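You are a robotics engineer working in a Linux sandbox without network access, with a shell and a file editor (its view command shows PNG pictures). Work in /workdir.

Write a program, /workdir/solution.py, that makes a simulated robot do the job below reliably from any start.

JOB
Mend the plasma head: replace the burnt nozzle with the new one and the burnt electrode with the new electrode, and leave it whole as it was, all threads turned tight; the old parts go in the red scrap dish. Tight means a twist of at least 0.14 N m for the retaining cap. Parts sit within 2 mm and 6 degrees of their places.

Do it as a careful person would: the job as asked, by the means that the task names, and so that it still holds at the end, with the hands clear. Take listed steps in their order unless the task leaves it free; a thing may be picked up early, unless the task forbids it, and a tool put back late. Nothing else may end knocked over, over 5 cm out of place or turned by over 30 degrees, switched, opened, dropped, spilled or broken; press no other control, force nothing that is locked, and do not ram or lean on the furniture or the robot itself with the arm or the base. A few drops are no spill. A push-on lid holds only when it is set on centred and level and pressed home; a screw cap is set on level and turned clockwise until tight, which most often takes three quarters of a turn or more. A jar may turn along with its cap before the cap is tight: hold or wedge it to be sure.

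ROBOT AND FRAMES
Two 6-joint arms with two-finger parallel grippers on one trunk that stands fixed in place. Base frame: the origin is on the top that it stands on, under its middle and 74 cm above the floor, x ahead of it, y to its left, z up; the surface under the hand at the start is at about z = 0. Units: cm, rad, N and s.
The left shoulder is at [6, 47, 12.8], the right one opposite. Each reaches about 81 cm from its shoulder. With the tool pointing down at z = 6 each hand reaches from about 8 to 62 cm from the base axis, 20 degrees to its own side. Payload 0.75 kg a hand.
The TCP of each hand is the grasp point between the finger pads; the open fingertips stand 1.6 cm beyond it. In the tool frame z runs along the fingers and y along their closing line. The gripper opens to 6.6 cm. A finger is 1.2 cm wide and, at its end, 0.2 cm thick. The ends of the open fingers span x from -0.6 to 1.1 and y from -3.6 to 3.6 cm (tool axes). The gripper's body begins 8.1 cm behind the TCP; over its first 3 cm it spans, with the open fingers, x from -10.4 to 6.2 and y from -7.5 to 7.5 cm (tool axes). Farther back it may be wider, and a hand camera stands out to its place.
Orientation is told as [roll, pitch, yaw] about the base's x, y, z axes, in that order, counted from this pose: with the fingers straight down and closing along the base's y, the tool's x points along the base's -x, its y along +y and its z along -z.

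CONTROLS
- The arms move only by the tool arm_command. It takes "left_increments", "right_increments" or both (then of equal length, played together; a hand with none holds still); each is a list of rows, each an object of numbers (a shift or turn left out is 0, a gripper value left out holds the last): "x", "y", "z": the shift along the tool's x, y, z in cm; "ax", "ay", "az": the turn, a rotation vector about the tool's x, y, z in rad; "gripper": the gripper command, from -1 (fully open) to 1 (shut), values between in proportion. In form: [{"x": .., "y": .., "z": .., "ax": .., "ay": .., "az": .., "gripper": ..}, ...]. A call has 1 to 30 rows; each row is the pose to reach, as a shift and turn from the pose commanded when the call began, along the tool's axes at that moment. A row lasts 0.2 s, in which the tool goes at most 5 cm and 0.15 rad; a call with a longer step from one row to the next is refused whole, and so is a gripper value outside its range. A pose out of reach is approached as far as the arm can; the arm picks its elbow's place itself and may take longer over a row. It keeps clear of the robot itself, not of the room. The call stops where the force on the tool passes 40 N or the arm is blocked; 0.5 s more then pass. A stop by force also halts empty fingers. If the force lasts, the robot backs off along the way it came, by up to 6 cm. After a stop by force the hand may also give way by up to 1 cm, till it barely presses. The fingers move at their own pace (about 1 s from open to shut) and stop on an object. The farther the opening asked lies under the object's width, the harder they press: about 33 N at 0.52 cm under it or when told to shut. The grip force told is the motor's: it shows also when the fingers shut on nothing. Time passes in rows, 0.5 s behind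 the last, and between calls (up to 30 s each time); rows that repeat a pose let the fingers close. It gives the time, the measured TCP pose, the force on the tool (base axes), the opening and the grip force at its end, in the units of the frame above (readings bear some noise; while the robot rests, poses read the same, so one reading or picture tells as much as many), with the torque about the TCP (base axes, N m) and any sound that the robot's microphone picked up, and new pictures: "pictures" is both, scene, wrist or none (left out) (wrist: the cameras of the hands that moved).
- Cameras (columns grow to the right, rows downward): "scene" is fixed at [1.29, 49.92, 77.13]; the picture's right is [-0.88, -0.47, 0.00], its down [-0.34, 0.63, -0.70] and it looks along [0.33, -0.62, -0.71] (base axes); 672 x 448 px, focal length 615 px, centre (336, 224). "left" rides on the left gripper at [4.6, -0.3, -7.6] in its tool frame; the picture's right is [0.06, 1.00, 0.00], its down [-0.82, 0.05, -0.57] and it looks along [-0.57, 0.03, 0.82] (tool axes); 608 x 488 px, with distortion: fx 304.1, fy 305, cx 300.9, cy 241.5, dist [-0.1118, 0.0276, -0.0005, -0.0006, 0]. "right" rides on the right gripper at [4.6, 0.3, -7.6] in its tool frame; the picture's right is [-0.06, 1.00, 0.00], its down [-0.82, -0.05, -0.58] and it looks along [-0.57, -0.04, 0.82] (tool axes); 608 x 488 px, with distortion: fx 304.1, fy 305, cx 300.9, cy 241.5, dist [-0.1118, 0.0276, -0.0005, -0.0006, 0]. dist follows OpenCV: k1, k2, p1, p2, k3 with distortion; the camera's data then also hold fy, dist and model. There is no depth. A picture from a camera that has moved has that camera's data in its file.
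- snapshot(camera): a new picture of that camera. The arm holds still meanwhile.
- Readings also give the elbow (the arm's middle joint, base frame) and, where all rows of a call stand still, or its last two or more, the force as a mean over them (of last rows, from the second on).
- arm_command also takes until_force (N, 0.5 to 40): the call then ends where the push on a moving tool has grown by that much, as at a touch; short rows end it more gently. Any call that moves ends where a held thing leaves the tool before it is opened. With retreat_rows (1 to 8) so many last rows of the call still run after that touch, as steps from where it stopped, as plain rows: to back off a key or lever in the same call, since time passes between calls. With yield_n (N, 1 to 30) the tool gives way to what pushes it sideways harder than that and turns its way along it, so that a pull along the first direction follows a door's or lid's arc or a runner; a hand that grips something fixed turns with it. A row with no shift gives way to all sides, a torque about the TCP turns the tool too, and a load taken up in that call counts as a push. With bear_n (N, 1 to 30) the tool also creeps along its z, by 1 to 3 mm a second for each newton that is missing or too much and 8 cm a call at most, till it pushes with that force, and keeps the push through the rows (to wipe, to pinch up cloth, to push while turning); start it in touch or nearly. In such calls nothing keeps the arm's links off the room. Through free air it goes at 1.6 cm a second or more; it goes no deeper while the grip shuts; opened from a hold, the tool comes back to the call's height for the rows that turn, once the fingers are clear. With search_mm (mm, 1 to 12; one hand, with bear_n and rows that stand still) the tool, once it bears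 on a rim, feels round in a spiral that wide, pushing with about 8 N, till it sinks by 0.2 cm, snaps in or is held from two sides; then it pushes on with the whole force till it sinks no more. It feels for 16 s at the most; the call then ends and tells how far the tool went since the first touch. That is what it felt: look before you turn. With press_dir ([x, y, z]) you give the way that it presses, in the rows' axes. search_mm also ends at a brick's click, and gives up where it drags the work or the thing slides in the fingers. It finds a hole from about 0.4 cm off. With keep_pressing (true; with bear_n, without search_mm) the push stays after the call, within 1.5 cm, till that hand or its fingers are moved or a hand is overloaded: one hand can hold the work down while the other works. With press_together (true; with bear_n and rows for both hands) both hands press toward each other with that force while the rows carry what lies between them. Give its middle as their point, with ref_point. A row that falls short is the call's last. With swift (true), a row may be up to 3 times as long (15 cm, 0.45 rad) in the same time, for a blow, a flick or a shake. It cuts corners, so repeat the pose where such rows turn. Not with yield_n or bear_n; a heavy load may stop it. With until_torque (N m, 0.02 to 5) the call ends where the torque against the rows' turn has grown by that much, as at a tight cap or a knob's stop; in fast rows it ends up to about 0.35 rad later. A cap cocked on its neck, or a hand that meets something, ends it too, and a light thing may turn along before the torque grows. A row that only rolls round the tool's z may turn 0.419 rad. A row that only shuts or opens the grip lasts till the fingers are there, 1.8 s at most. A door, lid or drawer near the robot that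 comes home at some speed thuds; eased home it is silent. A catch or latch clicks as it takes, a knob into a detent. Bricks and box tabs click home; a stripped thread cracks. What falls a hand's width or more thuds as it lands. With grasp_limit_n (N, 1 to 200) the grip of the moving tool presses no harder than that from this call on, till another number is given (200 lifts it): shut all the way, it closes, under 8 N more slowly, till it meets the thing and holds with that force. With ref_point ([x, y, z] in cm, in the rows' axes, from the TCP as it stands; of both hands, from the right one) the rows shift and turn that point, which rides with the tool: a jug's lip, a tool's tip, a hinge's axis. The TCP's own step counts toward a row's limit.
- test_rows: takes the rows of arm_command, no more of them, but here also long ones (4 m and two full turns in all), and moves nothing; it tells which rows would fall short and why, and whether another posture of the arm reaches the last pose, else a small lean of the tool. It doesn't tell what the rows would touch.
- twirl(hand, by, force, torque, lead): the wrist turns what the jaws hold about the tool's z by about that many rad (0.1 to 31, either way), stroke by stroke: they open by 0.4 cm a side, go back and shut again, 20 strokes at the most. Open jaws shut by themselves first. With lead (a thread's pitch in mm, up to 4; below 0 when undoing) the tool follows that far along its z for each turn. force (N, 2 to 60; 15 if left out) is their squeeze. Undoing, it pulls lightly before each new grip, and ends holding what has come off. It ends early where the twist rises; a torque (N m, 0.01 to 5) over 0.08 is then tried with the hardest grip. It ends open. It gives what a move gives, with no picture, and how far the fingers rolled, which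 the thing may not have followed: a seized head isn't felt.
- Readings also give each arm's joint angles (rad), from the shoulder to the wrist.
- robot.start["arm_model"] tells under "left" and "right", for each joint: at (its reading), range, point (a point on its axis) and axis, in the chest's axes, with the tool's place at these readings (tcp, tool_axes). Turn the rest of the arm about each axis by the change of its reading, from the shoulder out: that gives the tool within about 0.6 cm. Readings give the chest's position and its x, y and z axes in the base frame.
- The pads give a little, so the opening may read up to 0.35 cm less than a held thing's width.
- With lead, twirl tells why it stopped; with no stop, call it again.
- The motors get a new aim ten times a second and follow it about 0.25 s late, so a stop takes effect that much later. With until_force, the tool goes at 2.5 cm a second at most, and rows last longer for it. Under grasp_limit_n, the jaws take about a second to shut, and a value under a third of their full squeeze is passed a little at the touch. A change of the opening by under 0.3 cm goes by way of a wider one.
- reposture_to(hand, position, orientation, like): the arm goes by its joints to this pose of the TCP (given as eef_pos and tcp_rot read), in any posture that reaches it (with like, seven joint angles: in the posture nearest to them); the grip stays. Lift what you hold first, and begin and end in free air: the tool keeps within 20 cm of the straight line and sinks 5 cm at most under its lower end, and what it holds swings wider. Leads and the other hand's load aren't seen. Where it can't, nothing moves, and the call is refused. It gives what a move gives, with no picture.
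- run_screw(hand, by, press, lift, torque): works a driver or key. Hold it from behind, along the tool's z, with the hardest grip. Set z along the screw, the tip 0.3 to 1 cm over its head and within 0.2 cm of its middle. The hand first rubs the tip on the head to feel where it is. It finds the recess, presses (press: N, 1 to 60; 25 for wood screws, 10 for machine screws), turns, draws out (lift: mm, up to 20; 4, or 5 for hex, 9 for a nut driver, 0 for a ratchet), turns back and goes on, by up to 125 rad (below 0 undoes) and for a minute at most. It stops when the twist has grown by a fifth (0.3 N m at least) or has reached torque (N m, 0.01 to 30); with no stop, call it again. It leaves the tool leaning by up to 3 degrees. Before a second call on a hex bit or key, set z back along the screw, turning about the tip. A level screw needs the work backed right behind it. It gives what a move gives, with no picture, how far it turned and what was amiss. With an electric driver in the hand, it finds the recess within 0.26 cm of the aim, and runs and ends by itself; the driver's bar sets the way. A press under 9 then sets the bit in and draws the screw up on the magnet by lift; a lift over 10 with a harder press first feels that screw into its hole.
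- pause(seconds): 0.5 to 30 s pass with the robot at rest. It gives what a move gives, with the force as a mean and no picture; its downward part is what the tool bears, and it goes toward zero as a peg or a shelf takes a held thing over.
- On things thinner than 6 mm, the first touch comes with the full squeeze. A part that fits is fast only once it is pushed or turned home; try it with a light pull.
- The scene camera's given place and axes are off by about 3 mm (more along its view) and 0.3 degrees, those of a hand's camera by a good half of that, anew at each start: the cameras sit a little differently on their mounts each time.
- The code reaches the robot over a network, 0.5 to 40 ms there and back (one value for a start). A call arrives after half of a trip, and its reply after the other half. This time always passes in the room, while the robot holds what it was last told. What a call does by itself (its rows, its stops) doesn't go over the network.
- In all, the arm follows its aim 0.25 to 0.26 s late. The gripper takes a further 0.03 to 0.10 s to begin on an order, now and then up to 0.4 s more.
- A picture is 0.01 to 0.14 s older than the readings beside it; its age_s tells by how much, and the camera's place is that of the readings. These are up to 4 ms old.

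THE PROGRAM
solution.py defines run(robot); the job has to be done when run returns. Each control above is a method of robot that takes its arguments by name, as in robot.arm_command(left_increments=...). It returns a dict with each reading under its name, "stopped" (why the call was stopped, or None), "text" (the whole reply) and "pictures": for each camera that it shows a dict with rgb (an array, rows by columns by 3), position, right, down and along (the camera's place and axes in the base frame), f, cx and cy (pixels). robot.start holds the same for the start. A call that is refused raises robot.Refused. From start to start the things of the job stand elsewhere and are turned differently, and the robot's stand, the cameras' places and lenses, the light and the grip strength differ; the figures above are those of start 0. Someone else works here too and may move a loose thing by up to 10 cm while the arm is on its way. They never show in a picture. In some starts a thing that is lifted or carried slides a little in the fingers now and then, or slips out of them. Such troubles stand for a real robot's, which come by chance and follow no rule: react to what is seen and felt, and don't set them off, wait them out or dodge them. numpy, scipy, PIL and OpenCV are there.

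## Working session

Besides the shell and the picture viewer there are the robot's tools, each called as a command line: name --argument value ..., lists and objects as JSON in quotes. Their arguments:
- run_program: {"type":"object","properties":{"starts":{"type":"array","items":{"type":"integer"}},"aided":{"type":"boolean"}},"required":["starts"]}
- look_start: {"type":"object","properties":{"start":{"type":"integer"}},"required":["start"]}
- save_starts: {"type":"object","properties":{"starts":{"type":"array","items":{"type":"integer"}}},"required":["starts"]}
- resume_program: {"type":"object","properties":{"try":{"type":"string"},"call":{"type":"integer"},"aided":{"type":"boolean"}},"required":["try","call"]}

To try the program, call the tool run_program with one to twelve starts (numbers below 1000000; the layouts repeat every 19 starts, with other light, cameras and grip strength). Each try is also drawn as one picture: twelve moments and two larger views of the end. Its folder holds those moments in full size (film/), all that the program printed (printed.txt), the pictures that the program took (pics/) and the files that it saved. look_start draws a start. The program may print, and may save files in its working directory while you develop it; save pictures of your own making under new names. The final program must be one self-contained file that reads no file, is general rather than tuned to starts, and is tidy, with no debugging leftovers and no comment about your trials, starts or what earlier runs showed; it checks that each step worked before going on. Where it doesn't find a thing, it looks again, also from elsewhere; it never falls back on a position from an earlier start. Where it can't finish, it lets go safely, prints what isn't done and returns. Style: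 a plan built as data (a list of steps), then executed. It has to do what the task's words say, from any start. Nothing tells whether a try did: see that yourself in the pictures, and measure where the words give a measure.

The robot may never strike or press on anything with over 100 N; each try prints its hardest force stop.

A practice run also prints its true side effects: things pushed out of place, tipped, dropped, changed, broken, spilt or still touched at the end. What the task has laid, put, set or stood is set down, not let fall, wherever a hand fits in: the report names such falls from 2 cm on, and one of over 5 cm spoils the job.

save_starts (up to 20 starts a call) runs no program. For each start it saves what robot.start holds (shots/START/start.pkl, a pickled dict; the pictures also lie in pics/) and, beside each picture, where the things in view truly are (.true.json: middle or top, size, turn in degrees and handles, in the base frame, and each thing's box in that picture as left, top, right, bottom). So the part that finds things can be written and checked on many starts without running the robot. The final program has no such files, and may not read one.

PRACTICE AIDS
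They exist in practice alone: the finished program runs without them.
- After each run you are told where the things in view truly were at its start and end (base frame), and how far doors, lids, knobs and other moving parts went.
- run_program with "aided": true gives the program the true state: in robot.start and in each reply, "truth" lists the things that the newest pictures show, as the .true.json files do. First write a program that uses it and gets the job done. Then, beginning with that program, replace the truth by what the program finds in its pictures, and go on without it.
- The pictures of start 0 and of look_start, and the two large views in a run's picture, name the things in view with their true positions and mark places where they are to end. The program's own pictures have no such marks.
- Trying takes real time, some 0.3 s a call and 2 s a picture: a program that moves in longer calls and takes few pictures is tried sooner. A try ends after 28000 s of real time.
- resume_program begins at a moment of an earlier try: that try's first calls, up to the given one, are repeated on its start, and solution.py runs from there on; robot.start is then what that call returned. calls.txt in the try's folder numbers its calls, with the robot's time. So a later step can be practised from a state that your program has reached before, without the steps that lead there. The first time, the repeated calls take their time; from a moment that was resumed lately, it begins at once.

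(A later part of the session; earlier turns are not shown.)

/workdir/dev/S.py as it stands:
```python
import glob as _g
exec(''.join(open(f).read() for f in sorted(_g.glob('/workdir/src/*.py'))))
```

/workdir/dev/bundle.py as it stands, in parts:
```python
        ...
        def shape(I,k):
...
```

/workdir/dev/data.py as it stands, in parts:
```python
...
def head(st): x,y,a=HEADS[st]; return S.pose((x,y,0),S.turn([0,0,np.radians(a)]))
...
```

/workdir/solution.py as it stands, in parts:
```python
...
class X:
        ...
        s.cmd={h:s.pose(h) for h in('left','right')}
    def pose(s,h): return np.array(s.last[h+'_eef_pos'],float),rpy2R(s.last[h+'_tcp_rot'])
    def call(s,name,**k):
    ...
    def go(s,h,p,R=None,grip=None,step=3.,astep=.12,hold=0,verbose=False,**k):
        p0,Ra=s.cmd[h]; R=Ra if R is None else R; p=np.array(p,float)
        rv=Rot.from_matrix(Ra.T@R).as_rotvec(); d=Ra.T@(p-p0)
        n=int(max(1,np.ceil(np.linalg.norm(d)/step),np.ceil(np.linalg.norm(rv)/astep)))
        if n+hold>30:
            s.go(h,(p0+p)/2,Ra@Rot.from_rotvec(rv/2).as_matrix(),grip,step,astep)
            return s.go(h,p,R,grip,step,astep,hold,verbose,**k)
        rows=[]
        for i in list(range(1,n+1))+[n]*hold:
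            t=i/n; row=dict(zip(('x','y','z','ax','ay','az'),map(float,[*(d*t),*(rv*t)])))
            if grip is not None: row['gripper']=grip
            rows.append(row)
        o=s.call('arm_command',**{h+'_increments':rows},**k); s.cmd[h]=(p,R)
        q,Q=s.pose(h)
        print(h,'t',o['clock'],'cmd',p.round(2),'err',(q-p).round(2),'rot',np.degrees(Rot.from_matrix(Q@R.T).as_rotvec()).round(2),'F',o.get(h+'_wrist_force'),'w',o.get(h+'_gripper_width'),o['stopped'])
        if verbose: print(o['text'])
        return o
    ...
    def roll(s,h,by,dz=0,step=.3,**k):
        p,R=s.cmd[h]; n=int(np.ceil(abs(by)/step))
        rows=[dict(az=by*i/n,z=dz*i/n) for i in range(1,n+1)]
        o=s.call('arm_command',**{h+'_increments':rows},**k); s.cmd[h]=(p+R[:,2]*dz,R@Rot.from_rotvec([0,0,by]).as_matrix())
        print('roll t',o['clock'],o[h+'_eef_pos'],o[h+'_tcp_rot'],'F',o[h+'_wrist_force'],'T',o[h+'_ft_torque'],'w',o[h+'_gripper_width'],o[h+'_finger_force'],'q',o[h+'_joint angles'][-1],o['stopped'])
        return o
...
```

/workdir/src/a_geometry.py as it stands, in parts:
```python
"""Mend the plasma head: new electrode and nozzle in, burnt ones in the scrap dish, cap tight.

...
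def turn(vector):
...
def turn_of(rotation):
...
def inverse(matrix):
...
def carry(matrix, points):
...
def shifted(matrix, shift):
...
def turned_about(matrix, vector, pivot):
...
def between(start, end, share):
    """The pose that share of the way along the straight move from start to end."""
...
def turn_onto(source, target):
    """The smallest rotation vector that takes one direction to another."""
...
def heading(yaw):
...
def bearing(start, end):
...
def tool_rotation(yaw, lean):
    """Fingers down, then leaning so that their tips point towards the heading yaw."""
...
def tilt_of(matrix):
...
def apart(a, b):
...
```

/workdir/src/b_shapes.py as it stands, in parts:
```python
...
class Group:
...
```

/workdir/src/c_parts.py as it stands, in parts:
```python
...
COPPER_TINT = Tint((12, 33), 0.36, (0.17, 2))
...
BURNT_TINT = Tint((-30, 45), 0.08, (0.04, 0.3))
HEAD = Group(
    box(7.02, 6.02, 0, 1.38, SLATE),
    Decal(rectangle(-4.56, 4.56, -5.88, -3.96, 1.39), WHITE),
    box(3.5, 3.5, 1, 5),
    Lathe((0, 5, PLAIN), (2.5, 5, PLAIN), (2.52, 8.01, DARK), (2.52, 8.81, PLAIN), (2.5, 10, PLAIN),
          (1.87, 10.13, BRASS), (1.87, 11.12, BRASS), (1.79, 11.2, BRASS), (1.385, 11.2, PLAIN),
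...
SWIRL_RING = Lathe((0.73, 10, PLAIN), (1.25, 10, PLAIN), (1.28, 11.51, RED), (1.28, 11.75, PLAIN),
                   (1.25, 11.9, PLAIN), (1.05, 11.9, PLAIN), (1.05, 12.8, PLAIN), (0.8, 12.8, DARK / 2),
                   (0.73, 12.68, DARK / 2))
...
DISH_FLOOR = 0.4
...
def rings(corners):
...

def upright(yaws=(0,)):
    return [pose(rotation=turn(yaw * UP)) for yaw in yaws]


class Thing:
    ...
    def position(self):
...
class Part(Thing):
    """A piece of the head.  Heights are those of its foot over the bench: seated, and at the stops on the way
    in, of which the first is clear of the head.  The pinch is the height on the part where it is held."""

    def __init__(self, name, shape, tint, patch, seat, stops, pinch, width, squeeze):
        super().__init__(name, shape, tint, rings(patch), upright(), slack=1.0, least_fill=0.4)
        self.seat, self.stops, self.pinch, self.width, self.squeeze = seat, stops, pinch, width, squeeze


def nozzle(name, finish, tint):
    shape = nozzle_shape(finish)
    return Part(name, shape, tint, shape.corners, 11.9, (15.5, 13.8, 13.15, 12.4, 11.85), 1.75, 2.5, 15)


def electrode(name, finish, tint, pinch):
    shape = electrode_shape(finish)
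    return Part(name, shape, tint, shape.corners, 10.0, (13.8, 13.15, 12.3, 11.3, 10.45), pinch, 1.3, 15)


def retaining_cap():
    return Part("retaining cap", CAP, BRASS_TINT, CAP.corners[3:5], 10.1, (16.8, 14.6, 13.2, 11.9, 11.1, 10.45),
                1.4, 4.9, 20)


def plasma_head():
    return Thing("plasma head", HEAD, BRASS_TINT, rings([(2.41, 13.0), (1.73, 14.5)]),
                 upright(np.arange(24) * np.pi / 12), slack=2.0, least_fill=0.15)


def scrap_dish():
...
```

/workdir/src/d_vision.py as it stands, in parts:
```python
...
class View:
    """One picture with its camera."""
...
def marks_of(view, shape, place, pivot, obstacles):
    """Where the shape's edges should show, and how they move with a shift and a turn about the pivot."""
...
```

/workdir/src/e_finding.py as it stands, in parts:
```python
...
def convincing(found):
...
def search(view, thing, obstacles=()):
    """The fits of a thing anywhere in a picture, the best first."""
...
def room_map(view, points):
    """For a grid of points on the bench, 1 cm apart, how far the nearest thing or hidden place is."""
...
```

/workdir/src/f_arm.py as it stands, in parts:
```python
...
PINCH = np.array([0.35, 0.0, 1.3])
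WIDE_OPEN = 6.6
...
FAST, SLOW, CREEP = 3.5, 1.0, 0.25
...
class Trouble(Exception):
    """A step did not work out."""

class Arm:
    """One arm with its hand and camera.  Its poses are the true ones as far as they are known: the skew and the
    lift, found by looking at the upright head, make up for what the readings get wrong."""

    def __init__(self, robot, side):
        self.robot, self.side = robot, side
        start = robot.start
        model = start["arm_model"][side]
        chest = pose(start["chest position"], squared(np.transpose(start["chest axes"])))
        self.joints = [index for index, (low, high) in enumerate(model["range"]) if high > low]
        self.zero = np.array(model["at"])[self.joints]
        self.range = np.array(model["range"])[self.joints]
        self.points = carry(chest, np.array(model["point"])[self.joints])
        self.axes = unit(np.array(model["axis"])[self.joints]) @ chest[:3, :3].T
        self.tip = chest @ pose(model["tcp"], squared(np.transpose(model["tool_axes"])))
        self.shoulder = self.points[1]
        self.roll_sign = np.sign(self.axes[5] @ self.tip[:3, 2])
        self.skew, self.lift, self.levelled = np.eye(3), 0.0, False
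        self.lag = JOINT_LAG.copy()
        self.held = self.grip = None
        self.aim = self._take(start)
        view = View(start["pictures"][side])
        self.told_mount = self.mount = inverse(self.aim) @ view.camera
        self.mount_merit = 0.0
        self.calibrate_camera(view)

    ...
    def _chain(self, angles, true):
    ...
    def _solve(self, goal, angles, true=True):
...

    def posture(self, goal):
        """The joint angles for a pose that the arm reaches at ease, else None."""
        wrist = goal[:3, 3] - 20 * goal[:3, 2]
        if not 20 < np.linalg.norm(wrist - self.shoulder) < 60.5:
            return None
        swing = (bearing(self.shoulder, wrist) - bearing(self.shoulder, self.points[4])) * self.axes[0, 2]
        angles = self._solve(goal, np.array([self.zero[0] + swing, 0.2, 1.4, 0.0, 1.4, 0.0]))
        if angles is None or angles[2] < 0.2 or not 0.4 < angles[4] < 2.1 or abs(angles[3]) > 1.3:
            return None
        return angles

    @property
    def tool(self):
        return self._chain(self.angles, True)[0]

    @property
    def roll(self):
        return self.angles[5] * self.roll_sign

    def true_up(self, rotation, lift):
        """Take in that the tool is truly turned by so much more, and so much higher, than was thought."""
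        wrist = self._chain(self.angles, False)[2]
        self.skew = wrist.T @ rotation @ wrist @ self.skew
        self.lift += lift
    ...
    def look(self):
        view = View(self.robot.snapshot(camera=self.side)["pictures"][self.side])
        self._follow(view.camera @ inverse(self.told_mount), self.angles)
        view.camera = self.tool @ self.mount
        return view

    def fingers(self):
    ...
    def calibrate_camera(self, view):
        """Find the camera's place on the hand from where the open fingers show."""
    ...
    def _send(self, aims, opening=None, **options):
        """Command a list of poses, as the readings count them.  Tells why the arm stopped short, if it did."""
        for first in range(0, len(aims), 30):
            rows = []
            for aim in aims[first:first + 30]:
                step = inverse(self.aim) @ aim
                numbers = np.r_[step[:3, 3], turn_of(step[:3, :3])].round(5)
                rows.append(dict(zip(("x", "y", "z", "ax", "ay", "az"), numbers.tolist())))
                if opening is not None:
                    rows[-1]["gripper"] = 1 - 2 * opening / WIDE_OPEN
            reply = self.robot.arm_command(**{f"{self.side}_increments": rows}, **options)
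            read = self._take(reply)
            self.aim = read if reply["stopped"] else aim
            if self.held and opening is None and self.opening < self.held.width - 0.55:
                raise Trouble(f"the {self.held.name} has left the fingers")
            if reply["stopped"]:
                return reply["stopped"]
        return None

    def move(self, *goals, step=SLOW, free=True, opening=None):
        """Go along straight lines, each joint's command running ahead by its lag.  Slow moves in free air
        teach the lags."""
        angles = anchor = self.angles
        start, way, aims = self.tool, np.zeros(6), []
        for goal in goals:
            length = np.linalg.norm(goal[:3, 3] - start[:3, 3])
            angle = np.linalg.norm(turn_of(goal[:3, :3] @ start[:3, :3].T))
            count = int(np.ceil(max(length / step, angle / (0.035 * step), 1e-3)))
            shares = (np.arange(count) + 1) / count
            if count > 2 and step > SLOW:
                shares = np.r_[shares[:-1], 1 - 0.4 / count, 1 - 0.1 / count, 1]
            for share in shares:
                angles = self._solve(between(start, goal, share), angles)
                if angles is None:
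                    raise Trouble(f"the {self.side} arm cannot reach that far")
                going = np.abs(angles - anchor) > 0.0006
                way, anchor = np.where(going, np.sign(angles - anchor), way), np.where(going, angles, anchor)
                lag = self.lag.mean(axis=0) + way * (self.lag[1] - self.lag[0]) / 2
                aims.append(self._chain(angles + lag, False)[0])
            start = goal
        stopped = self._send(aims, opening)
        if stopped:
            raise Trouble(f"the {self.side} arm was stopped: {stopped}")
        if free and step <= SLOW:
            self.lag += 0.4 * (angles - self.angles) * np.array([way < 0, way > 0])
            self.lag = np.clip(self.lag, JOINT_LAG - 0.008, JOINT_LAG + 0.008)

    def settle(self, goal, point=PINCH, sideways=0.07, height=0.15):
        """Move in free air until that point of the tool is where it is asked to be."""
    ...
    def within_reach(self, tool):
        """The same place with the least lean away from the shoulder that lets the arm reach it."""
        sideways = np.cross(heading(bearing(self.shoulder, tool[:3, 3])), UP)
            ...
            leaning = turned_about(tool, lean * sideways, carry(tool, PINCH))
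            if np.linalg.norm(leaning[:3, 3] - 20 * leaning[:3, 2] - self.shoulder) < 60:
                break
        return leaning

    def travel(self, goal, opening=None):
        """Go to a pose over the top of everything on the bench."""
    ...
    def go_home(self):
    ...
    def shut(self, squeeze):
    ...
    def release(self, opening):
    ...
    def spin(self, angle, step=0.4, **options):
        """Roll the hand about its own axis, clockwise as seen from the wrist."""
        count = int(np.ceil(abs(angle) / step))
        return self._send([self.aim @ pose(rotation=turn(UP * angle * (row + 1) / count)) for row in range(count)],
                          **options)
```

```bash
cd /workdir && python3 - <<'E'
s=open('src/c_parts.py').read()
s=s.replace('''    """A piece of the head.  Heights are those of its foot over the bench: seated, and at the stops on the way
    in, of which the first is clear of the head.  The pinch is the height on the part where it is held."""

    def __init__(self, name, shape, tint, patch, seat, stops, pinch, width, squeeze):
        super().__init__(name, shape, tint, rings(patch), upright(), slack=1.0, least_fill=0.4)
        self.seat, self.stops, self.pinch, self.width, self.squeeze = seat, stops, pinch, width, squeeze
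''','''    """A piece of the head.  Its foot goes in by way of the stops, which are heights in free air, and the pushes,
    where the head guides it, and ends at the seat.  The pinch is the height on the part at which it is held."""

    def __init__(self, name, shape, tint, patch, stops, pushes, seat, pinch, width, squeeze):
        super().__init__(name, shape, tint, rings(patch), upright(), slack=1.0, least_fill=0.4)
        self.stops, self.pushes, self.seat = stops, pushes, seat
        self.pinch, self.width, self.squeeze = pinch, width, squeeze
''')
s=s.replace("11.9, (15.5, 13.8, 13.15, 12.4, 11.85), 1.75, 2.5, 15)","stops=(15.6, 13.9, 13.2), pushes=(12.45, 11.85), seat=11.9,\n                pinch=1.8, width=2.5, squeeze=15)")
s=s.replace("10.0, (13.8, 13.15, 12.3, 11.3, 10.45), pinch, 1.3, 15)","stops=(14.0, 13.2), pushes=(12.3, 11.3, 10.5), seat=10.0,\n                pinch=pinch, width=1.3, squeeze=15)")
s=s.replace('''10.1, (16.8, 14.6, 13.2, 11.9, 11.1, 10.45),
                1.4, 4.9, 20)''','''stops=(16.9, 14.6, 13.3),
                pushes=(12.0, 11.1, 10.5), seat=10.1, pinch=1.4, width=4.9, squeeze=20)''')
s=s.replace('''rings([(2.41, 13.0), (1.73, 14.5)]),
                 upright(np.arange(24) * np.pi / 12), slack=2.0, least_fill=0.15)''','''THREAD_PATCH, upright(np.arange(24) * np.pi / 12), slack=2.0,
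                 least_fill=0.15)''')
s=s.replace('''def upright(''','''THREAD_PATCH = rings([(1.87, 10.1), (1.87, 11.2)])


def upright(''')
open('src/c_parts.py','w').write(s)
E
cat > src/g_bench.py <<'E'
# ------------------------------------------------------------------------------------ knowing the bench

MAST = (0.0, 0.0, 6.0, 14.0)
HAND_OUTLINE = np.array([(x, y, -8.1) for x in (-6, 0, 6.2) for y in (-7.5, -4, 0, 4, 7.5)]
                        + [(-10.4, y, -8.1) for y in (-3, 0, 3)] + [(6.5, 0, -6.5)])
FINGER_OUTLINE = np.array([(0.4, 0.2, 1.6), (0.2, 1.1, -0.4), (-1.4, 1.0, -2.0), (1.6, 2.0, -2.2), (2.0, 3.0, -4.5),
                           (-2.3, 3.0, -4.5)])
LOOKOUTS = ((30, 22), (16, 22), (30, 6), (16, 4), (32, 36), (28, -6))


class Bench:
    """Where things are, kept up to date from pictures."""

    def __init__(self, robot):
        self.robot = robot
        self.arms = [Arm(robot, side) for side in ("left", "right")]
        self.head, self.dish, self.cap = plasma_head(), scrap_dish(), retaining_cap()
        self.burnt_nozzle = nozzle("burnt nozzle", DARK, BURNT_TINT)
        self.burnt_electrode = electrode("burnt electrode", DARK, BURNT_TINT, pinch=3.5)
        self.new_nozzle = nozzle("new nozzle", COPPER, COPPER_TINT)
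        self.new_electrode = electrode("new electrode", COPPER, COPPER_TINT, pinch=3.0)
        self.parts = [self.burnt_electrode, self.new_electrode, self.burnt_nozzle, self.new_nozzle, self.cap]
        self.mounted = {}
        for part in (self.burnt_electrode, self.burnt_nozzle, self.cap):
            self.mount(part, pose(part.seat * UP))

    def mount(self, part, offset):
        """Note a part's pose on the head, or with None that it is off."""
        self.mounted.pop(part, None)
        if offset is not None:
            self.mounted[part] = offset
        self.head.shape = self.assembly()
        capped = self.cap in self.mounted
        self.head.patch = carry(self.mounted[self.cap], self.cap.patch) if capped else THREAD_PATCH
        self.put_head(self.head.place)

    def put_head(self, place):
        self.head.place = place
        for part, offset in self.mounted.items():
            part.place = None if place is None else place @ offset

    def assembly(self, without=None):
        """The head with what shows of the parts on it."""
        shown = {part: offset for part, offset in self.mounted.items() if part is not without}
        if self.burnt_nozzle in self.mounted or self.new_nozzle in self.mounted:
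            outer = [(part.shape, offset) for part, offset in shown.items() if part.width > 2]
            return Group(HEAD, *outer)
        return Group(HEAD, SWIRL_RING, *((part.shape, offset) for part, offset in shown.items()))

    def loose_parts(self):
        held = [arm.held for arm in self.arms]
        return [part for part in self.parts if part.place is not None and part not in [*self.mounted, *held]]

    def obstacles(self, thing, arm=None):
        """What may hide a thing."""
        found = []
        if thing is not self.head and self.head.place is not None:
            found.append((self.assembly(without=thing), self.head.place))
        if arm:
            found.append(arm.fingers())
            if arm.held not in (None, thing):
                found.append((arm.held.shape, arm.tool @ arm.grip))
        return found

    # Looking from afar

    def scene(self):
        return View(self.robot.snapshot(camera="scene")["pictures"]["scene"])

    def spot(self, view, thing, arm=None):
        """Look for a thing all over a picture, passing over what is known to be another."""
        others = [part.position for part in self.loose_parts() if part is not thing and part.tint == thing.tint]
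        for found in search(view, thing, self.obstacles(thing, arm)):
            if found.share > 0.75 or all(apart(found.place[:3, 3], other) > 1.5 for other in others):
                return found
        return None

    def locate(self, *things):
        """Find things with the scene camera, and what it does not show with the hands' cameras."""
        for arm in self.arms:
            arm.go_home()
        missing = self._note(self.scene(), things)
        for x, y in LOOKOUTS:
            for arm in self.arms:
                if missing:
                    outward = np.sign(arm.shoulder[1])
                    place = np.array([x, outward * y, 26.0])
                    arm.travel(arm.within_reach(pose(place, tool_rotation(bearing(arm.shoulder, place), -0.1))))
                    missing = self._note(arm.look(), missing, arm)
                    arm.go_home()
        if missing:
            raise Trouble(f"the {missing[0].name} is nowhere to be seen")

    def _note(self, view, things, arm=None):
        missing = []
        for thing in things:
            found = self.spot(view, thing, arm)
            if found is None:
                missing.append(thing)
            elif thing is self.head:
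                self.put_head(pose(found.place[:3, 3] * [1, 1, 0], turn(bearing((0, 0), found.place[:2, 0]) * UP)))
            else:
                thing.place = found.place
        return missing

    # Looking from close by

    def see_head(self, arm, rough=False):
        """Take a picture and fit the head in it.  As the head stands upright on the bench, whatever tilt and
        height it seems to have are errors of the arm."""
        view, centre = arm.look(), arm.tool[:3, 3]
        obstacles = self.obstacles(self.head, arm)
        if rough:
            found = fit(self.head.shape, self.head.place, [(view, obstacles)], centre, [1] * 3 + [0.07] * 3, span=50)
            if found.share < 0.6:
                found = max([found, *search(view, self.head, obstacles)], key=lambda other: other.merit)
            guess, spread = found.place, [0.3] * 3 + [0.03] * 3
        else:
            guess, spread = self.head.place, [0.2] * 3 + [0.012, 0.012, 0.04]
        obstacles += [(part.shape, guess @ offset) for part, offset in self.mounted.items()]
        found = fit(HEAD, guess, [(view, obstacles + [(SWIRL_RING, guess)])], centre, spread)
        if not convincing(found):
            if not rough:
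                return self.see_head(arm, rough=True)
            raise Missing(self.head)
        error = turn(turn_onto(found.place[:3, 2], UP))
        if not arm.levelled:
            yaw = turn_of(self.head.place[:3, :3] @ (error @ found.place[:3, :3]).T)[2]
            error = turn(np.clip(yaw, -0.11, 0.11) * UP) @ error
        place = turned_about(found.place, turn_of(error), centre)
        arm.true_up(error, -place[2, 3])
        self.put_head(shifted(place, -place[2, 3] * UP))
        view.camera = arm.tool @ arm.mount
        return view

    def see_mounted(self, arm, part, view):
        """How a part sits on the head, or None if it is not there."""
        found = fit(part.shape, part.place, [(view, self.obstacles(part, arm))], part.position + 1.5 * UP,
                    [0.04, 0.04, 0.4, 0.03, 0.03, 0.001], span=12)
        if not convincing(found):
            return None
        self.mount(part, inverse(self.head.place) @ found.place)
        return self.mounted[part]

    def see_loose(self, arm, thing, rough=False):
        view = arm.look()
        if rough:
            found = self.spot(view, thing, arm)
            guess, spread = found and found.place, [0.6, 0.6, 0.4, 0.03, 0.03, 0.05]
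        else:
            guess, spread = thing.place, [0.3, 0.3, 0.2, 0.02, 0.02, 0.001]
        if guess is not None:
            found = fit(thing.shape, guess, [(view, self.obstacles(thing, arm))], guess[:3, 3], spread, span=16)
        if guess is None or not convincing(found):
            raise Missing(thing)
        thing.place = found.place

    def see_held(self, arm, view):
        """Find how the held part sits in the fingers.  Tells whether it could be made out."""
        part, tool = arm.held, arm.tool
        found = fit(part.shape, tool @ arm.grip, [(view, self.obstacles(part, arm))], carry(tool, PINCH),
                    [0.25, 0.05, 0.25, 0.04, 0.1, 0.002], span=20, frame=tool[:3, :3])
        if convincing(found):
            arm.grip = inverse(tool) @ found.place
            part.place = found.place
        return convincing(found)

    # Room

    def clearance(self, tool, part):
        """How far the open hand stays from everything but the part that it is at."""
        jaws = FINGER_OUTLINE + [0, opening_for(part) / 2, 0]
        points = carry(tool, np.vstack([HAND_OUTLINE, jaws, jaws * [1, -1, 1]]))
        posts = [MAST] + [(*other.position[:2], other.shape.radius, other.position[2] + other.shape.height)
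                          for other in self.loose_parts() if other is not part]
        if apart(carry(tool, PINCH), self.head.position) > 2:
            posts += [(*self.head.position[:2], radius, top) for radius, top in ((2.6, 16), (5, 5.2), (9, 1.5))]
        posts = np.array(posts)
        sideways = np.linalg.norm(points[:, None, :2] - posts[:, :2], axis=2) - posts[:, 2]
        return float(np.maximum(sideways, points[:, 2:] - posts[:, 3]).min())

    def free_spots(self):
        """Places on the bench with room to stand a part, the handiest first."""
        for arm in self.arms:
            arm.go_home()
        grid = np.stack(np.meshgrid(np.arange(4.0, 48), np.arange(-40.0, 41), [0.0], indexing="ij"), axis=-1)[:, :, 0]
        room = room_map(self.scene(), grid)
        for thing, radius in [(self.head, 9), (self.dish, 8), *((part, 4) for part in self.loose_parts())]:
            room = np.minimum(room, np.linalg.norm((grid - thing.position)[..., :2], axis=-1) - radius)
        distance = np.linalg.norm(grid - self.head.position, axis=-1)
        cost = distance + 6 * np.maximum(6 - room, 0) + 2 * np.maximum(grid[..., 0] - self.head.position[0], 0)
        spots = []
        for index in np.argsort(cost, axis=None):
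            point = grid.reshape(-1, 3)[index]
            if room.flat[index] >= 3.5 and all(apart(point, other) > 3 for other in spots):
                spots.append(point)
        return spots


def opening_for(part):
    return min(part.width + 2.2, WIDE_OPEN)


E
python3 - <<'E'
s=open('/workdir/src/f_arm.py').read()
s=s.replace('''class Arm:''','''class Missing(Trouble):
    """A thing is not where it was thought to be."""

    def __init__(self, thing):
        super().__init__(f"the {thing.name} is not where it was")
        self.thing = thing


class Arm:''')
s=s.replace('''    def posture(self, goal):
        """The joint angles for a pose that the arm reaches at ease, else None."""
        wrist = goal[:3, 3] - 20 * goal[:3, 2]
        if not 20 < np.linalg.norm(wrist - self.shoulder) < 60.5:
            return None''','''    def reaches(self, goal, least_bend=0.5):
        """Whether the arm reaches a pose with its elbow and wrist well bent."""
        wrist = goal[:3, 3] - 20 * goal[:3, 2]
        if not 20 < np.linalg.norm(wrist - self.shoulder) < 62:
            return False''').replace('''        if angles is None or angles[2] < 0.2 or not 0.4 < angles[4] < 2.1 or abs(angles[3]) > 1.3:
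            return None
        return angles''','''        return angles is not None and angles[2] > least_bend and 0.4 < angles[4] < 2.1 and abs(angles[3]) < 1.3''')
s=s.replace('''            if np.linalg.norm(leaning[:3, 3] - 20 * leaning[:3, 2] - self.shoulder) < 60:
                break
        return leaning''','''            if self.reaches(leaning):
                return leaning
        return tool''')
open('/workdir/src/f_arm.py','w').write(s)
E
cat > src/h_handling.py <<'E'
# ------------------------------------------------------------------------------------------ handling

HOVER = 6.5
LEANS = np.arange(0, 0.85, 0.1)
SWINGS = (0, 0.35, -0.35, 0.7, -0.7, 1.05, -1.05, 1.4, -1.4)
Carry = namedtuple("Carry", "cost arm taking leaving")


def grasp_pose(part, foot, rotation, pinch=PINCH):
    return pose(foot + part.pinch * UP - rotation @ pinch, rotation)


def erect_over(arm, foot):
    """The tool pose that has the held part upright with its foot at that point."""
    place = arm.tool @ arm.grip
    return shifted(turned_about(arm.tool, turn_onto(place[:3, 2], UP), place[:3, 3]), foot - place[:3, 3])


def best_turn(bench, arm, part, foot, lean):
    """The cost and the rotation of the handiest way to hold an upright part there with that lean."""
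    options = []
    rise = part.stops[0] - foot[2] if foot[2] > 9 else HOVER
    for swing in SWINGS:
        rotation = tool_rotation(bearing(arm.shoulder, foot) + swing, lean)
        tool = grasp_pose(part, foot, rotation)
        room = bench.clearance(tool, part)
        if room > 0.3:
            options.append((0.15 * abs(swing) + 0.3 * max(0, 2.5 - room), swing, tool))
    for cost, _, tool in sorted(options, key=lambda option: option[:2]):
        if arm.reaches(shifted(tool, rise * UP)) and arm.reaches(tool):
            return cost, tool[:3, :3]
    return None


def plan_carry(bench, part, source, target):
    """The arm and the tool rotations that take an upright part from one point to another, or None."""
    best = None
    for lean in LEANS:
        for arm in sorted(bench.arms, key=lambda arm: apart(arm.shoulder, target)):
            if best and best.cost <= lean:
                return best
            leaving = best_turn(bench, arm, part, target, lean)
            taking = leaving and best_turn(bench, arm, part, source, lean)
            if taking and (best is None or lean + taking[0] + leaving[0] < best.cost):
                best = Carry(lean + taking[0] + leaving[0], arm, taking[1], leaving[1])
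    return best


def make_ready(bench, arm):
    """Send the other arm home, and let this one take its bearings on the head if it has not yet."""
    for other in bench.arms:
        if other is not arm:
            other.go_home()
    if not arm.levelled:
        towards = bearing(arm.shoulder, bench.head.position)
        back = max(4.0, apart(arm.shoulder, bench.head.position) - 57)
        arm.travel(arm.within_reach(pose(bench.head.position - back * heading(towards) + 23 * UP,
                                         tool_rotation(towards, 0.2))), WIDE_OPEN)
        bench.see_head(arm, rough=True)


def take(bench, part, target):
    """Pick a part up in such a way that it can be left at the target, which is given as a function."""
    for _ in range(4):
        expected = part.position
        plan = plan_carry(bench, part, expected, target())
        if plan is None:
            raise Trouble(f"neither arm can carry the {part.name} from where it is")
        arm = plan.arm
        fresh = not arm.levelled
        make_ready(bench, arm)
        if fresh:
            continue
        rise = part.stops[0] - part.position[2] if part in bench.mounted else HOVER
        arm.travel(arm.within_reach(grasp_pose(part, part.position + max(rise, 5) * UP, plan.taking)),
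                   opening_for(part))
        sight(bench, arm, part, rough=True)
        if apart(part.position, expected) < 2:
            close_in(bench, arm, part, lambda: grasp_pose(part, centred_foot(part), plan.taking))
            grasp(bench, arm, part)
            return plan
    raise Trouble(f"the {part.name} does not stay in one place")


def centred_foot(part):
    """Where the part's foot would be if it stood upright under its pinch."""
    return carry(part.place, part.pinch * UP) - part.pinch * UP


def sight(bench, arm, part, rough=False):
    if part not in bench.mounted:
        bench.see_loose(arm, part, rough)
    elif bench.see_mounted(arm, part, bench.see_head(arm, rough)) is None and rough:
        raise Trouble(f"the {part.name} cannot be made out on the head")


def close_in(bench, arm, part, goal):
    """Bring the open fingers down round a part, looking just over its top and again beside it."""
    over = shifted(goal(), (part.shape.height - part.pinch + 1.0) * UP)
    arm.settle(arm.within_reach(over), sideways=0.25, height=0.4)
    sight(bench, arm, part)
    arm.settle(shifted(goal(), 0.5 * UP), sideways=0.12, height=0.25)
    sight(bench, arm, part)
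    arm.settle(goal())


def grasp(bench, arm, part):
    arm.shut(part.squeeze)
    if abs(arm.opening - part.width + 0.1) > 0.35:
        arm.release(opening_for(part))
        raise Trouble(f"the fingers did not shut on the {part.name} as they should")
    arm.held, arm.grip = part, inverse(arm.tool) @ part.place
    arm.grip[1, 3] = 0


def lift(bench, arm):
    """Draw the held part straight up until it is clear.  Tells whether it came."""
    part, low = arm.held, arm.tool
    arm.move(shifted(low, 0.9 * UP), step=CREEP, free=False)
    if arm.tool[2, 3] < low[2, 3] + 0.35:
        arm.move(low, free=False)
        arm.release(opening_for(part))
        return False
    rise = part.stops[0] - part.position[2] if part in bench.mounted else 3.0
    bench.mount(part, None)
    arm.move(shifted(low, rise * UP), step=0.5, free=False)
    return True


def bring(arm, rotation, foot):
    arm.travel(arm.within_reach(pose(foot - rotation @ arm.grip[:3, 3], rotation)))


def set_down(arm, foot):
    """Lower the held part until it stands, and let go."""
    part = arm.held
    arm.settle(erect_over(arm, foot + 0.9 * UP), arm.grip[:3, 3], sideways=0.3, height=0.2)
    above = arm.tool
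    for depth in np.arange(0.5, 2.2, 0.3):
        arm.move(shifted(above, -depth * UP), step=CREEP, free=False)
        if arm.tool[2, 3] > above[2, 3] - depth + 0.3:
            break
    part.place = pose(carry(arm.tool, arm.grip[:3, 3]))
    let_go(arm, part)


def let_go(arm, part):
    arm.release(opening_for(part))
    arm.move(arm.within_reach(shifted(arm.tool, (part.shape.height - part.pinch + 2) * UP)), free=False)


def watch(bench, arm):
    """Where the held part's foot is from the head's, and how the part tilts."""
    if not bench.see_held(arm, bench.see_head(arm)):
        raise Trouble(f"the {arm.held.name} cannot be made out in the fingers")
    return arm.held.position - bench.head.position, tilt_of(arm.held.place)


def line_up(bench, arm, height, sideways):
    for _ in range(5):
        arm.settle(erect_over(arm, bench.head.position + height * UP), arm.grip[:3, 3], sideways, height=0.2)
        offset, tilt = watch(bench, arm)
        if np.hypot(*offset[:2]) < sideways + 0.03 and tilt < 0.04:
            return


def push_home(bench, arm):
    """Feed the held part down the head's axis.  Tells whether it went all the way."""
    for height in arm.held.pushes:
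        for _ in range(2):
            arm.move(erect_over(arm, bench.head.position + height * UP), step=CREEP, free=False)
            offset, tilt = watch(bench, arm)
            if offset[2] < height + 0.28 or tilt > 0.12:
                break
        if offset[2] > height + 0.28 or tilt > 0.12:
            return False
    return True


def insert(bench, arm):
    part = arm.held
    bench.see_held(arm, bench.see_head(arm, rough=True))
    for height in part.stops[:-1]:
        line_up(bench, arm, height, 0.15)
    for _ in range(4):
        line_up(bench, arm, part.stops[-1], 0.06)
        if push_home(bench, arm):
            bench.mount(part, pose(max(part.pushes[-1] + 0.1, part.seat) * UP if part is bench.cap else part.seat * UP))
            let_go(arm, part)
            return
        arm.move(shifted(arm.tool, (part.stops[-1] - part.position[2]) * UP), step=0.5, free=False)
        watch(bench, arm)
    raise Trouble(f"the {part.name} does not go in")


E
cat > src/i_turning.py <<'E'
# ------------------------------------------------------------------------------------ turning the cap

TURNING_PINCH = np.array([0.08, 0.0, 1.3])
# The tool's lean and how far it may swing to either side: upright where the arm reaches that far.
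STROKES = ((0.0, 2.6), (0.15, 1.0), (0.3, 0.9), (0.45, 0.8))
THREAD_ANGLE = 21.0
TIGHT = 0.25


class Wrench:
    """A hand round the cap, turning it stroke by stroke.  Swings count anticlockwise as seen from above."""

    def __init__(self, bench):
        self.bench, self.cap = bench, bench.cap
        self.arm = min(bench.arms, key=lambda arm: apart(arm.shoulder, bench.head.position))
        arm = self.arm
        make_ready(bench, arm)
        self.lean = 0.0
        arm.travel(arm.within_reach(shifted(self.pose_at(0), HOVER * UP)), WIDE_OPEN)
        sight(bench, arm, self.cap, rough=True)
        for self.lean, self.reach in STROKES:
            if arm.reaches(self.pose_at(min(self.reach, 1.0)), least_bend=0.3):
                break
        else:
            raise Trouble("the head is too far away to turn its cap")
        arm.settle(arm.within_reach(shifted(self.pose_at(0), 2.5 * UP)), sideways=0.25, height=0.4)
        sight(bench, arm, self.cap)
        arm.settle(self.pose_at(0), sideways=0.2, height=0.3)
        self.swing = 0.0

    def pose_at(self, swing):
        rotation = tool_rotation(bearing(self.arm.shoulder, self.bench.head.position) + swing, self.lean)
        return grasp_pose(self.cap, centred_foot(self.cap), rotation, TURNING_PINCH)

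    def swing_to(self, swing, step=0.4, **options):
        """Tells why the hand stopped short, if it did."""
        before = self.arm.tool
        if self.lean == 0:
            stopped = self.arm.spin(self.swing - swing, step, **options)
        else:
            stopped = self.arm.orbit(self.bench.head.position, swing - self.swing, min(step, 0.1), **options)
        turned = turn_of(self.arm.tool[:3, :3] @ before[:3, :3].T @ turn((self.swing - swing) * UP))[2]
        self.swing = swing + (turned if abs(turned) < 1 or self.lean else -self.arm.roll - swing)
        return stopped

    def take_hold(self, swing):
        self.swing_to(swing)
        sight(self.bench, self.arm, self.cap)
        self.arm.settle(self.pose_at(self.swing))
        self.arm.shut(self.cap.squeeze)
        if abs(self.arm.opening - self.cap.width + 0.1) > 0.35:
            raise Trouble("the fingers did not shut on the cap as they should")

    def leave(self):
        self.arm.release(WIDE_OPEN)
        self.swing_to(0.0)
        self.arm.move(self.arm.within_reach(shifted(self.arm.tool, 4 * UP)), free=False)

    def undo(self, angle):
        for _ in range(int(np.ceil(angle / (2 * self.reach)))):
            self.take_hold(-self.reach)
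            self.swing_to(self.reach, 0.3)
            self.arm.release(WIDE_OPEN)

    def tighten(self):
        for _ in range(int(np.ceil(1.6 * THREAD_ANGLE / (2 * self.reach)))):
            self.take_hold(self.reach)
            self.arm.move(shifted(self.arm.tool, -0.15 * UP), step=CREEP, free=False)
            stopped = self.swing_to(-self.reach, 0.18, until_torque=TIGHT)
            print("   stroke", stopped, self.swing, self.arm.twist, self.bench.mounted[self.cap][2, 3])
            if stopped:
                return
            self.arm.release(WIDE_OPEN)
        raise Trouble("the cap does not come tight")


E
cat > src/j_plan.py <<'E'
# ---------------------------------------------------------------------------------------------- steps

def survey(bench):
    for arm in bench.arms:
        arm.go_home()
        arm.calibrate_camera(arm.look())
    bench.locate(bench.head, bench.dish, bench.new_nozzle, bench.new_electrode)


def unscrew_cap(bench, angle=THREAD_ANGLE):
    wrench = Wrench(bench)
    wrench.undo(angle)
    wrench.leave()


def set_cap_aside(bench):
    cap = bench.cap
    spot = min(bench.free_spots()[:12], key=lambda point: carry_cost(bench, cap, cap.position, point))
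    plan = take(bench, cap, lambda: spot)
    if not lift(bench, plan.arm):
        unscrew_cap(bench, 5.0)
        raise Trouble("the cap was not yet free")
    bring(plan.arm, plan.leaving, spot + 3 * UP)
    bench.see_held(plan.arm, plan.arm.look())
    set_down(plan.arm, spot)
    bench.see_loose(plan.arm, cap)


def carry_cost(bench, part, source, target):
    plan = plan_carry(bench, part, source, target)
    return np.inf if plan is None else plan.cost + 0.02 * apart(source, target)


def scrap(bench, part, along):
    """Take a burnt part off the head and stand it in the dish, so far beyond the middle as seen from the arm."""
    def spot():
        shoulder = min((arm.shoulder for arm in bench.arms), key=lambda point: apart(point, bench.dish.position))
        return bench.dish.position + along * heading(bearing(shoulder, bench.dish.position)) + DISH_FLOOR * UP
    plan = take(bench, part, spot)
    arm = plan.arm
    if not lift(bench, arm):
        raise Trouble(f"the {part.name} does not come off")
    bring(arm, plan.leaving, spot() + 11 * UP)
    bench.see_loose(arm, bench.dish, rough=True)
    bring(arm, plan.leaving, spot() + 4 * UP)
    bench.see_loose(arm, bench.dish)
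    set_down(arm, spot())


def fit_part(bench, part):
    plan = take(bench, part, lambda: bench.head.position + part.seat * UP)
    arm = plan.arm
    if not lift(bench, arm):
        raise Trouble(f"the {part.name} does not come off the bench")
    bring(arm, plan.leaving, bench.head.position + (part.stops[0] + 1.5) * UP)
    insert(bench, arm)
    offset = bench.see_mounted(arm, part, bench.see_head(arm))
    print("   seated", part.name, offset is not None and (offset[:3, 3].round(2), tilt_of(offset)))


def tighten_cap(bench):
    wrench = Wrench(bench)
    wrench.tighten()
    wrench.leave()
    offset = bench.see_mounted(wrench.arm, bench.cap, bench.see_head(wrench.arm))
    print("   seated", offset is not None and (offset[:3, 3].round(2), tilt_of(offset)))


def clear_hands(bench):
    for arm in bench.arms:
        arm.go_home()


Step = namedtuple("Step", "what action arguments")


def make_plan(bench):
    return [
        Step("find the head, the dish and the new parts", survey, ()),
        Step("unscrew the cap", unscrew_cap, ()),
        Step("set the cap aside", set_cap_aside, ()),
        Step("put the burnt nozzle in the dish", scrap, (bench.burnt_nozzle, 2.8)),
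        Step("put the burnt electrode in the dish", scrap, (bench.burnt_electrode, -1.5)),
        Step("put the new electrode in", fit_part, (bench.new_electrode,)),
        Step("put the new nozzle on", fit_part, (bench.new_nozzle,)),
        Step("put the cap on", fit_part, (bench.cap,)),
        Step("screw the cap tight", tighten_cap, ()),
        Step("take the hands away", clear_hands, ()),
    ]


def run(robot):
    bench = Bench(robot)
    plan = make_plan(bench)
    for index, step in enumerate(plan):
        for attempt in range(3):
            try:
                step.action(bench, *step.arguments)
                break
            except Trouble as trouble:
                print(f"Trouble in '{step.what}': {trouble}")
                if any(arm.held for arm in bench.arms):
                    return
                if isinstance(trouble, Missing):
                    bench.locate(trouble.thing)
        else:
            print("Not done:", "; ".join(later.what for later in plan[index:]))
            return
    print("The head is mended.")
E
python3 - <<'E'
s=open('/workdir/src/f_arm.py').read()
s=s.replace('''    def move(self, *goals, step=SLOW, free=True, opening=None):
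        """Go along straight lines, each joint's command running ahead by its lag.  Slow moves in free air
        teach the lags."""
        angles = anchor = self.angles
        start, way, aims = self.tool, np.zeros(6), []
        for goal in goals:''','''    def _lead(self, path):
        """The commands that take the tool along a path, each joint's running ahead by its lag; with the joints'
        last angles and the ways they last went."""
        angles = anchor = self.angles
        way, aims = np.zeros(6), []
        for tool in path:
            angles = self._solve(tool, angles)
            if angles is None:
                raise Trouble(f"the {self.side} arm cannot reach that far")
            going = np.abs(angles - anchor) > 0.0006
            way, anchor = np.where(going, np.sign(angles - anchor), way), np.where(going, angles, anchor)
            lag = self.lag.mean(axis=0) + way * (self.lag[1] - self.lag[0]) / 2
            aims.append(self._chain(angles + lag, False)[0])
        return aims, angles, way

    def move(self, *goals, step=SLOW, free=True, opening=None):
        """Go along straight lines, so many cm a row.  Slow moves in free air teach the lags."""
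        start, path = self.tool, []
        for goal in goals:''')
a=s.index("            for share in shares:"); b=s.index("        stopped = self._send(aims, opening)")
s=s[:a]+'''            path += [between(start, goal, share) for share in shares]
            start = goal
        aims, angles, way = self._lead(path)
'''+s[b:]
s=s.rstrip('\n')+'''

    def orbit(self, centre, angle, step, **options):
        """Swing the hand about an upright axis, anticlockwise as seen from above."""
        count = int(np.ceil(abs(angle) / step)) or 1
        path = [turned_about(self.tool, UP * angle * (row + 1) / count, centre) for row in range(count)]
        return self._send(self._lead(path)[0], **options)


'''
s=s.replace("count = int(np.ceil(abs(angle) / step))\n","count = int(np.ceil(abs(angle) / step)) or 1\n")
s=s.replace("angle / (0.035 * step)","angle / (0.03 * step)")
open('/workdir/src/f_arm.py','w').write(s)
s=open('/workdir/src/i_turning.py').read()
a=s.index("        before = self.arm.tool"); b=s.index("    def take_hold")
s=s[:a]+'''        if self.lean == 0:
            return self.arm.spin(self.swing - swing, step, **options)
        return self.arm.orbit(self.bench.head.position, swing - self.swing, min(step, 0.1), **options)

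'''+s[b:]
s=s.replace("        self.swing = 0.0\n","")
s=s.replace('''    def swing_to(''','''    @property
    def swing(self):
        return turn_of(self.arm.tool[:3, :3] @ self.pose_at(0)[:3, :3].T)[2]

    def swing_to(''')
open('/workdir/src/i_turning.py','w').write(s)
s=open('/workdir/src/f_arm.py').read()
s=s.replace('''    @property
    def roll(self):
        return self.angles[5] * self.roll_sign

''','').replace("        self.roll_sign = np.sign(self.axes[5] @ self.tip[:3, 2])\n","")
open('/workdir/src/f_arm.py','w').write(s)
E
cat > dev/trace.py <<'E'


# ---- dev tracing (not part of the final program)
import pickle as _pk, sys as _sys, time as _time, traceback as _tb, os as _os
_run, _fit, _plan = run, fit, make_plan
_LOG=[]; _F=None; _ST={'truth':{},'clock':0,'n':0}
np.set_printoptions(suppress=True,linewidth=250,precision=2)
def _w(*a): print(*a,file=_F); _F.flush()
def _who(depth=2,n=4):
    f=_sys._getframe(depth); out=[]
    while f and len(out)<n:
        if f.f_code.co_name not in('_send','<lambda>','run','_run','call','<listcomp>','act'): out.append(f.f_code.co_name)
        f=f.f_back
    return '<'.join(out)
class _Robot:
    def __init__(s,r): s._r=r; s.start=r.start; s.Refused=r.Refused
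    def __getattr__(s,name):
        def call(**k):
            o=getattr(s._r,name)(**k); _ST['n']+=1
            _LOG.append((name,k,{a:b for a,b in o.items() if a!='pictures'}))
            _ST['clock']=o.get('clock',_ST['clock'])
            if name=='arm_command':
                h='left' if 'left_increments' in k else 'right'
                extra=[l for l in o['text'].split('\n') if not l.startswith(('clock','left','right','chest'))]
                _w('%3d t%.0f %s n%d'%(_ST['n'],o['clock'],h[0],len(k[h+'_increments'])),_who(),np.array(o[h+'_eef_pos']),'F',o[h+'_wrist_force'],'Tz',o[h+'_ft_torque'][2],'w',o[h+'_gripper_width'],*extra)
            elif name=='snapshot':
                _ST['truth']={t['name']:t for t in o.get('truth',[]) if 'centre' in t}
                _w('%3d snapshot'%_ST['n'],k['camera'],' '.join('%s%s/%s'%(''.join(x[0] for x in n.split()),t['centre'],t['tilt']) for n,t in _ST['truth'].items() if n.startswith(('new','burnt','ret','swirl'))).replace(', ',','))
            return o
        return call
def fit(shape,guess,sights,pivot,spread,span=0,frame=np.eye(3)):
    r=_fit(shape,guess,sights,pivot,spread,span,frame); who=_who(2,2)
    if 'search' not in who:
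        _w('      fit',who,'%.2f/%d'%(r.share,r.count),'at',r.place[:3,3],'tilt %.1f'%np.degrees(tilt_of(r.place)),'moved',carry(r.place@inverse(guess),pivot)-pivot)
        v,ob=sights[0]; _ST.setdefault('fits',[]).append((_ST['n'],who,marks_of(v,shape,r.place,pivot,ob).pixels.astype(np.float32),r.place,v.camera))
    return r
def make_plan(bench):
    _ST['bench']=bench
    def wrap(step):
        def act(*a):
            _w('==',step.what); return step.action(*a)
        return step._replace(action=act)
    return [wrap(s) for s in _plan(bench)]
def run(robot):
    global _F, print
    _F=open('trace.txt','w'); _p=print
    def print(*a,**k):
        _p(*a,**k)
        if 'file' not in k: _p('>>',*a,file=_F)
    t=_time.time()
    try: _run(_Robot(robot))
    except Exception: _w(_tb.format_exc()); print(_tb.format_exc()[-700:])
    finally:
        _pk.dump((robot.start,_LOG,_ST.get('fits')),open('log.pkl','wb')); _w('wall',_time.time()-t,'cpu',_time.process_time())
E
cat > dev/build.sh <<'E'
#!/bin/bash
cd /workdir
if [ "$1" = final ]; then cat src/*.py > solution.py; else cat src/*.py dev/trace.py $1 > solution.py; fi
python3 -m py_compile solution.py && wc -l solution.py; rm -rf __pycache__; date
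E
chmod +x dev/build.sh; dev/build.sh
cat > dev/t.py <<'E'
import S,pickle,json,time,numpy as np
np.set_printoptions(suppress=True,linewidth=220,precision=1)
for r in range(19):
    s=pickle.load(open(f'shots/{r}/start.pkl','rb'))
    T={t['name']:t for f in ('scene','left','right') for t in json.load(open(f'shots/{r}/pics/000_{f}.true.json'))['things'] if 'centre' in t}
    class R:
        start=s
        def snapshot(self,camera): return s
    b=S.Bench(R()); P=lambda n:np.array(T[n]['centre'][:2]+[T[n]['foot_top_z'][0]])
    b.put_head(S.pose(P('plasma head'))); b.dish.place=S.pose(P('red scrap dish')); b.new_nozzle.place=S.pose(P('new nozzle')); b.new_electrode.place=S.pose(P('new electrode'))
    for a in b.arms: a.go_home=lambda:0
    t=time.time(); H=b.head.position; sp=b.free_spots(); spot=min(sp[:12],key=lambda p:S.carry_cost(b,b.cap,b.cap.position,p))
    def d(part,a,c):
        p=S.plan_carry(b,part,a,c)
        if p is None: return 'NONE'
        sw=lambda R,f:(np.arctan2(-R[0,1],R[1,1])-S.bearing(p.arm.shoulder,f))
        return '%s l%.1f s%.1f/%.1f c%.2f'%(p.arm.side[0],np.arccos(-p.taking[2,2]),sw(p.taking,a),sw(p.leaving,c),p.cost)
    print(r,H[:2],spot[:2],len(sp),'|',d(b.cap,b.cap.position,spot),'|',d(b.burnt_nozzle,b.burnt_nozzle.position,b.dish.position),'|',d(b.new_electrode,b.new_electrode.position,H+[0,0,10]),'|',d(b.new_nozzle,b.new_nozzle.position,H+[0,0,11.9]),'%.1fs'%(time.time()-t))
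E
python3 dev/t.py
```

```text
1470 solution.py
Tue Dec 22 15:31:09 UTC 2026
0 [30.6 -2.8] [19.  7.] 46 | r l0.0 s0.0/0.0 c0.00 | l l0.1 s0.0/0.0 c0.10 | r l0.0 s0.0/0.0 c0.00 | r l0.0 s0.0/0.0 c0.00 1.6s
1 [36.8  7.8] [23. 14.] 80 | l l0.0 s0.0/0.0 c0.00 | l l0.0 s0.0/0.0 c0.00 | r l0.5 s0.7/0.0 c0.60 | r l0.5 s-0.7/0.0 c0.60 0.3s
2 [25.9  4.6] [17. 17.] 72 | l l0.0 s0.0/-0.4 c0.05 | l l0.0 s0.0/0.0 c0.00 | l l0.1 s0.7/0.0 c0.28 | r l0.1 s-0.0/0.0 c0.10 0.9s
3 [35.9  8.3] [23. 16.] 96 | l l0.0 s0.0/0.0 c0.00 | l l0.0 s0.0/0.0 c0.00 | r l0.4 s0.0/0.0 c0.40 | l l0.0 s0.3/0.0 c0.05 0.3s
4 [33.8 10.4] [20. 17.] 70 | l l0.0 s0.0/0.0 c0.00 | l l0.0 s0.0/0.0 c0.00 | r l0.5 s-0.3/0.0 c0.55 | r l0.6 s0.7/0.0 c0.72 0.3s
5 [35.6 -0.6] [20.  6.] 66 | r l0.1 s0.0/0.0 c0.10 | l l0.2 s0.0/0.0 c0.20 | r l0.1 s0.0/0.0 c0.10 | r l0.1 s0.0/0.0 c0.10 2.0s
6 [40.6 11. ] [26.  0.] 84 | l l0.0 s0.0/0.0 c0.00 | l l0.0 s0.0/0.0 c0.00 | l l0.0 s0.0/0.0 c0.00 | r l0.7 s-0.7/0.0 c0.81 0.3s
7 [35.4  7.9] [21. 12.] 94 | l l0.0 s0.0/0.0 c0.00 | l l0.0 s0.0/0.0 c0.00 | r l0.4 s-0.0/0.0 c0.40 | r l0.4 s0.0/0.0 c0.40 0.3s
8 [37.9 -2.5] [24. -8.] 94 | r l0.1 s0.0/0.0 c0.10 | l l0.3 s0.0/0.0 c0.30 | r l0.1 s0.0/0.0 c0.10 | r l0.1 s0.0/0.0 c0.10 1.6s
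9 [24.2 -1.7] [ 24. -17.] 69 | r l0.0 s0.0/0.0 c0.00 | l l0.0 s0.0/0.0 c0.00 | r l0.0 s0.0/0.0 c0.00 | r l0.0 s0.0/0.0 c0.00 0.4s
10 [31.9 -0.8] [ 20. -10.] 79 | r l0.0 s0.0/0.0 c0.00 | l l0.1 s0.0/0.0 c0.10 | r l0.0 s0.0/0.0 c0.09 | r l0.0 s0.4/0.0 c0.10 0.8s
11 [33.8 -1. ] [20. -7.] 64 | r l0.1 s0.0/0.0 c0.10 | l l0.1 s0.0/0.0 c0.10 | r l0.0 s-0.0/0.0 c0.00 | r l0.1 s0.0/0.0 c0.10 1.6s
12 [38.1 -0.9] [ 26. -10.] 102 | r l0.2 s0.0/0.0 c0.20 | l l0.2 s0.0/0.0 c0.20 | r l0.2 s0.0/0.0 c0.20 | l l0.2 s0.3/0.0 c0.25 1.8s
13 [39.   7.4] [24. 11.] 36 | l l0.0 s0.0/0.0 c0.00 | l l0.0 s0.0/0.0 c0.00 | r l0.5 s-0.3/0.0 c0.55 | l l0.0 s0.0/0.0 c0.00 0.2s
14 [39.7  8.3] [25. 12.] 46 | l l0.0 s0.0/0.0 c0.00 | l l0.0 s0.0/0.0 c0.00 | l l0.0 s0.0/0.0 c0.00 | r l0.5 s-0.7/0.0 c0.60 0.2s
15 [20.7  1.5] [14. 15.] 61 | l l0.0 s0.0/-0.4 c0.05 | l l0.0 s0.0/0.0 c0.00 | r l0.0 s-0.3/0.0 c0.12 | r l0.0 s-0.3/0.0 c0.05 0.4s
16 [30.1  9.7] [25. -4.] 73 | l l0.0 s0.0/0.0 c0.00 | l l0.0 s0.0/0.0 c0.00 | r l0.4 s-0.0/0.0 c0.40 | l l0.0 s0.3/0.0 c0.17 0.2s
17 [35.6 -1.2] [ 27. -14.] 63 | r l0.1 s0.0/0.0 c0.10 | l l0.2 s0.0/0.0 c0.20 | r l0.1 s0.0/0.0 c0.10 | r l0.1 s0.0/0.0 c0.10 1.6s
18 [21.9  7.1] [ 9. 20.] 65 | l l0.0 s0.0/0.0 c0.00 | l l0.0 s0.0/0.0 c0.00 | r l0.2 s0.0/0.0 c0.20 | r l0.2 s-0.0/0.0 c0.20 0.7s
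```

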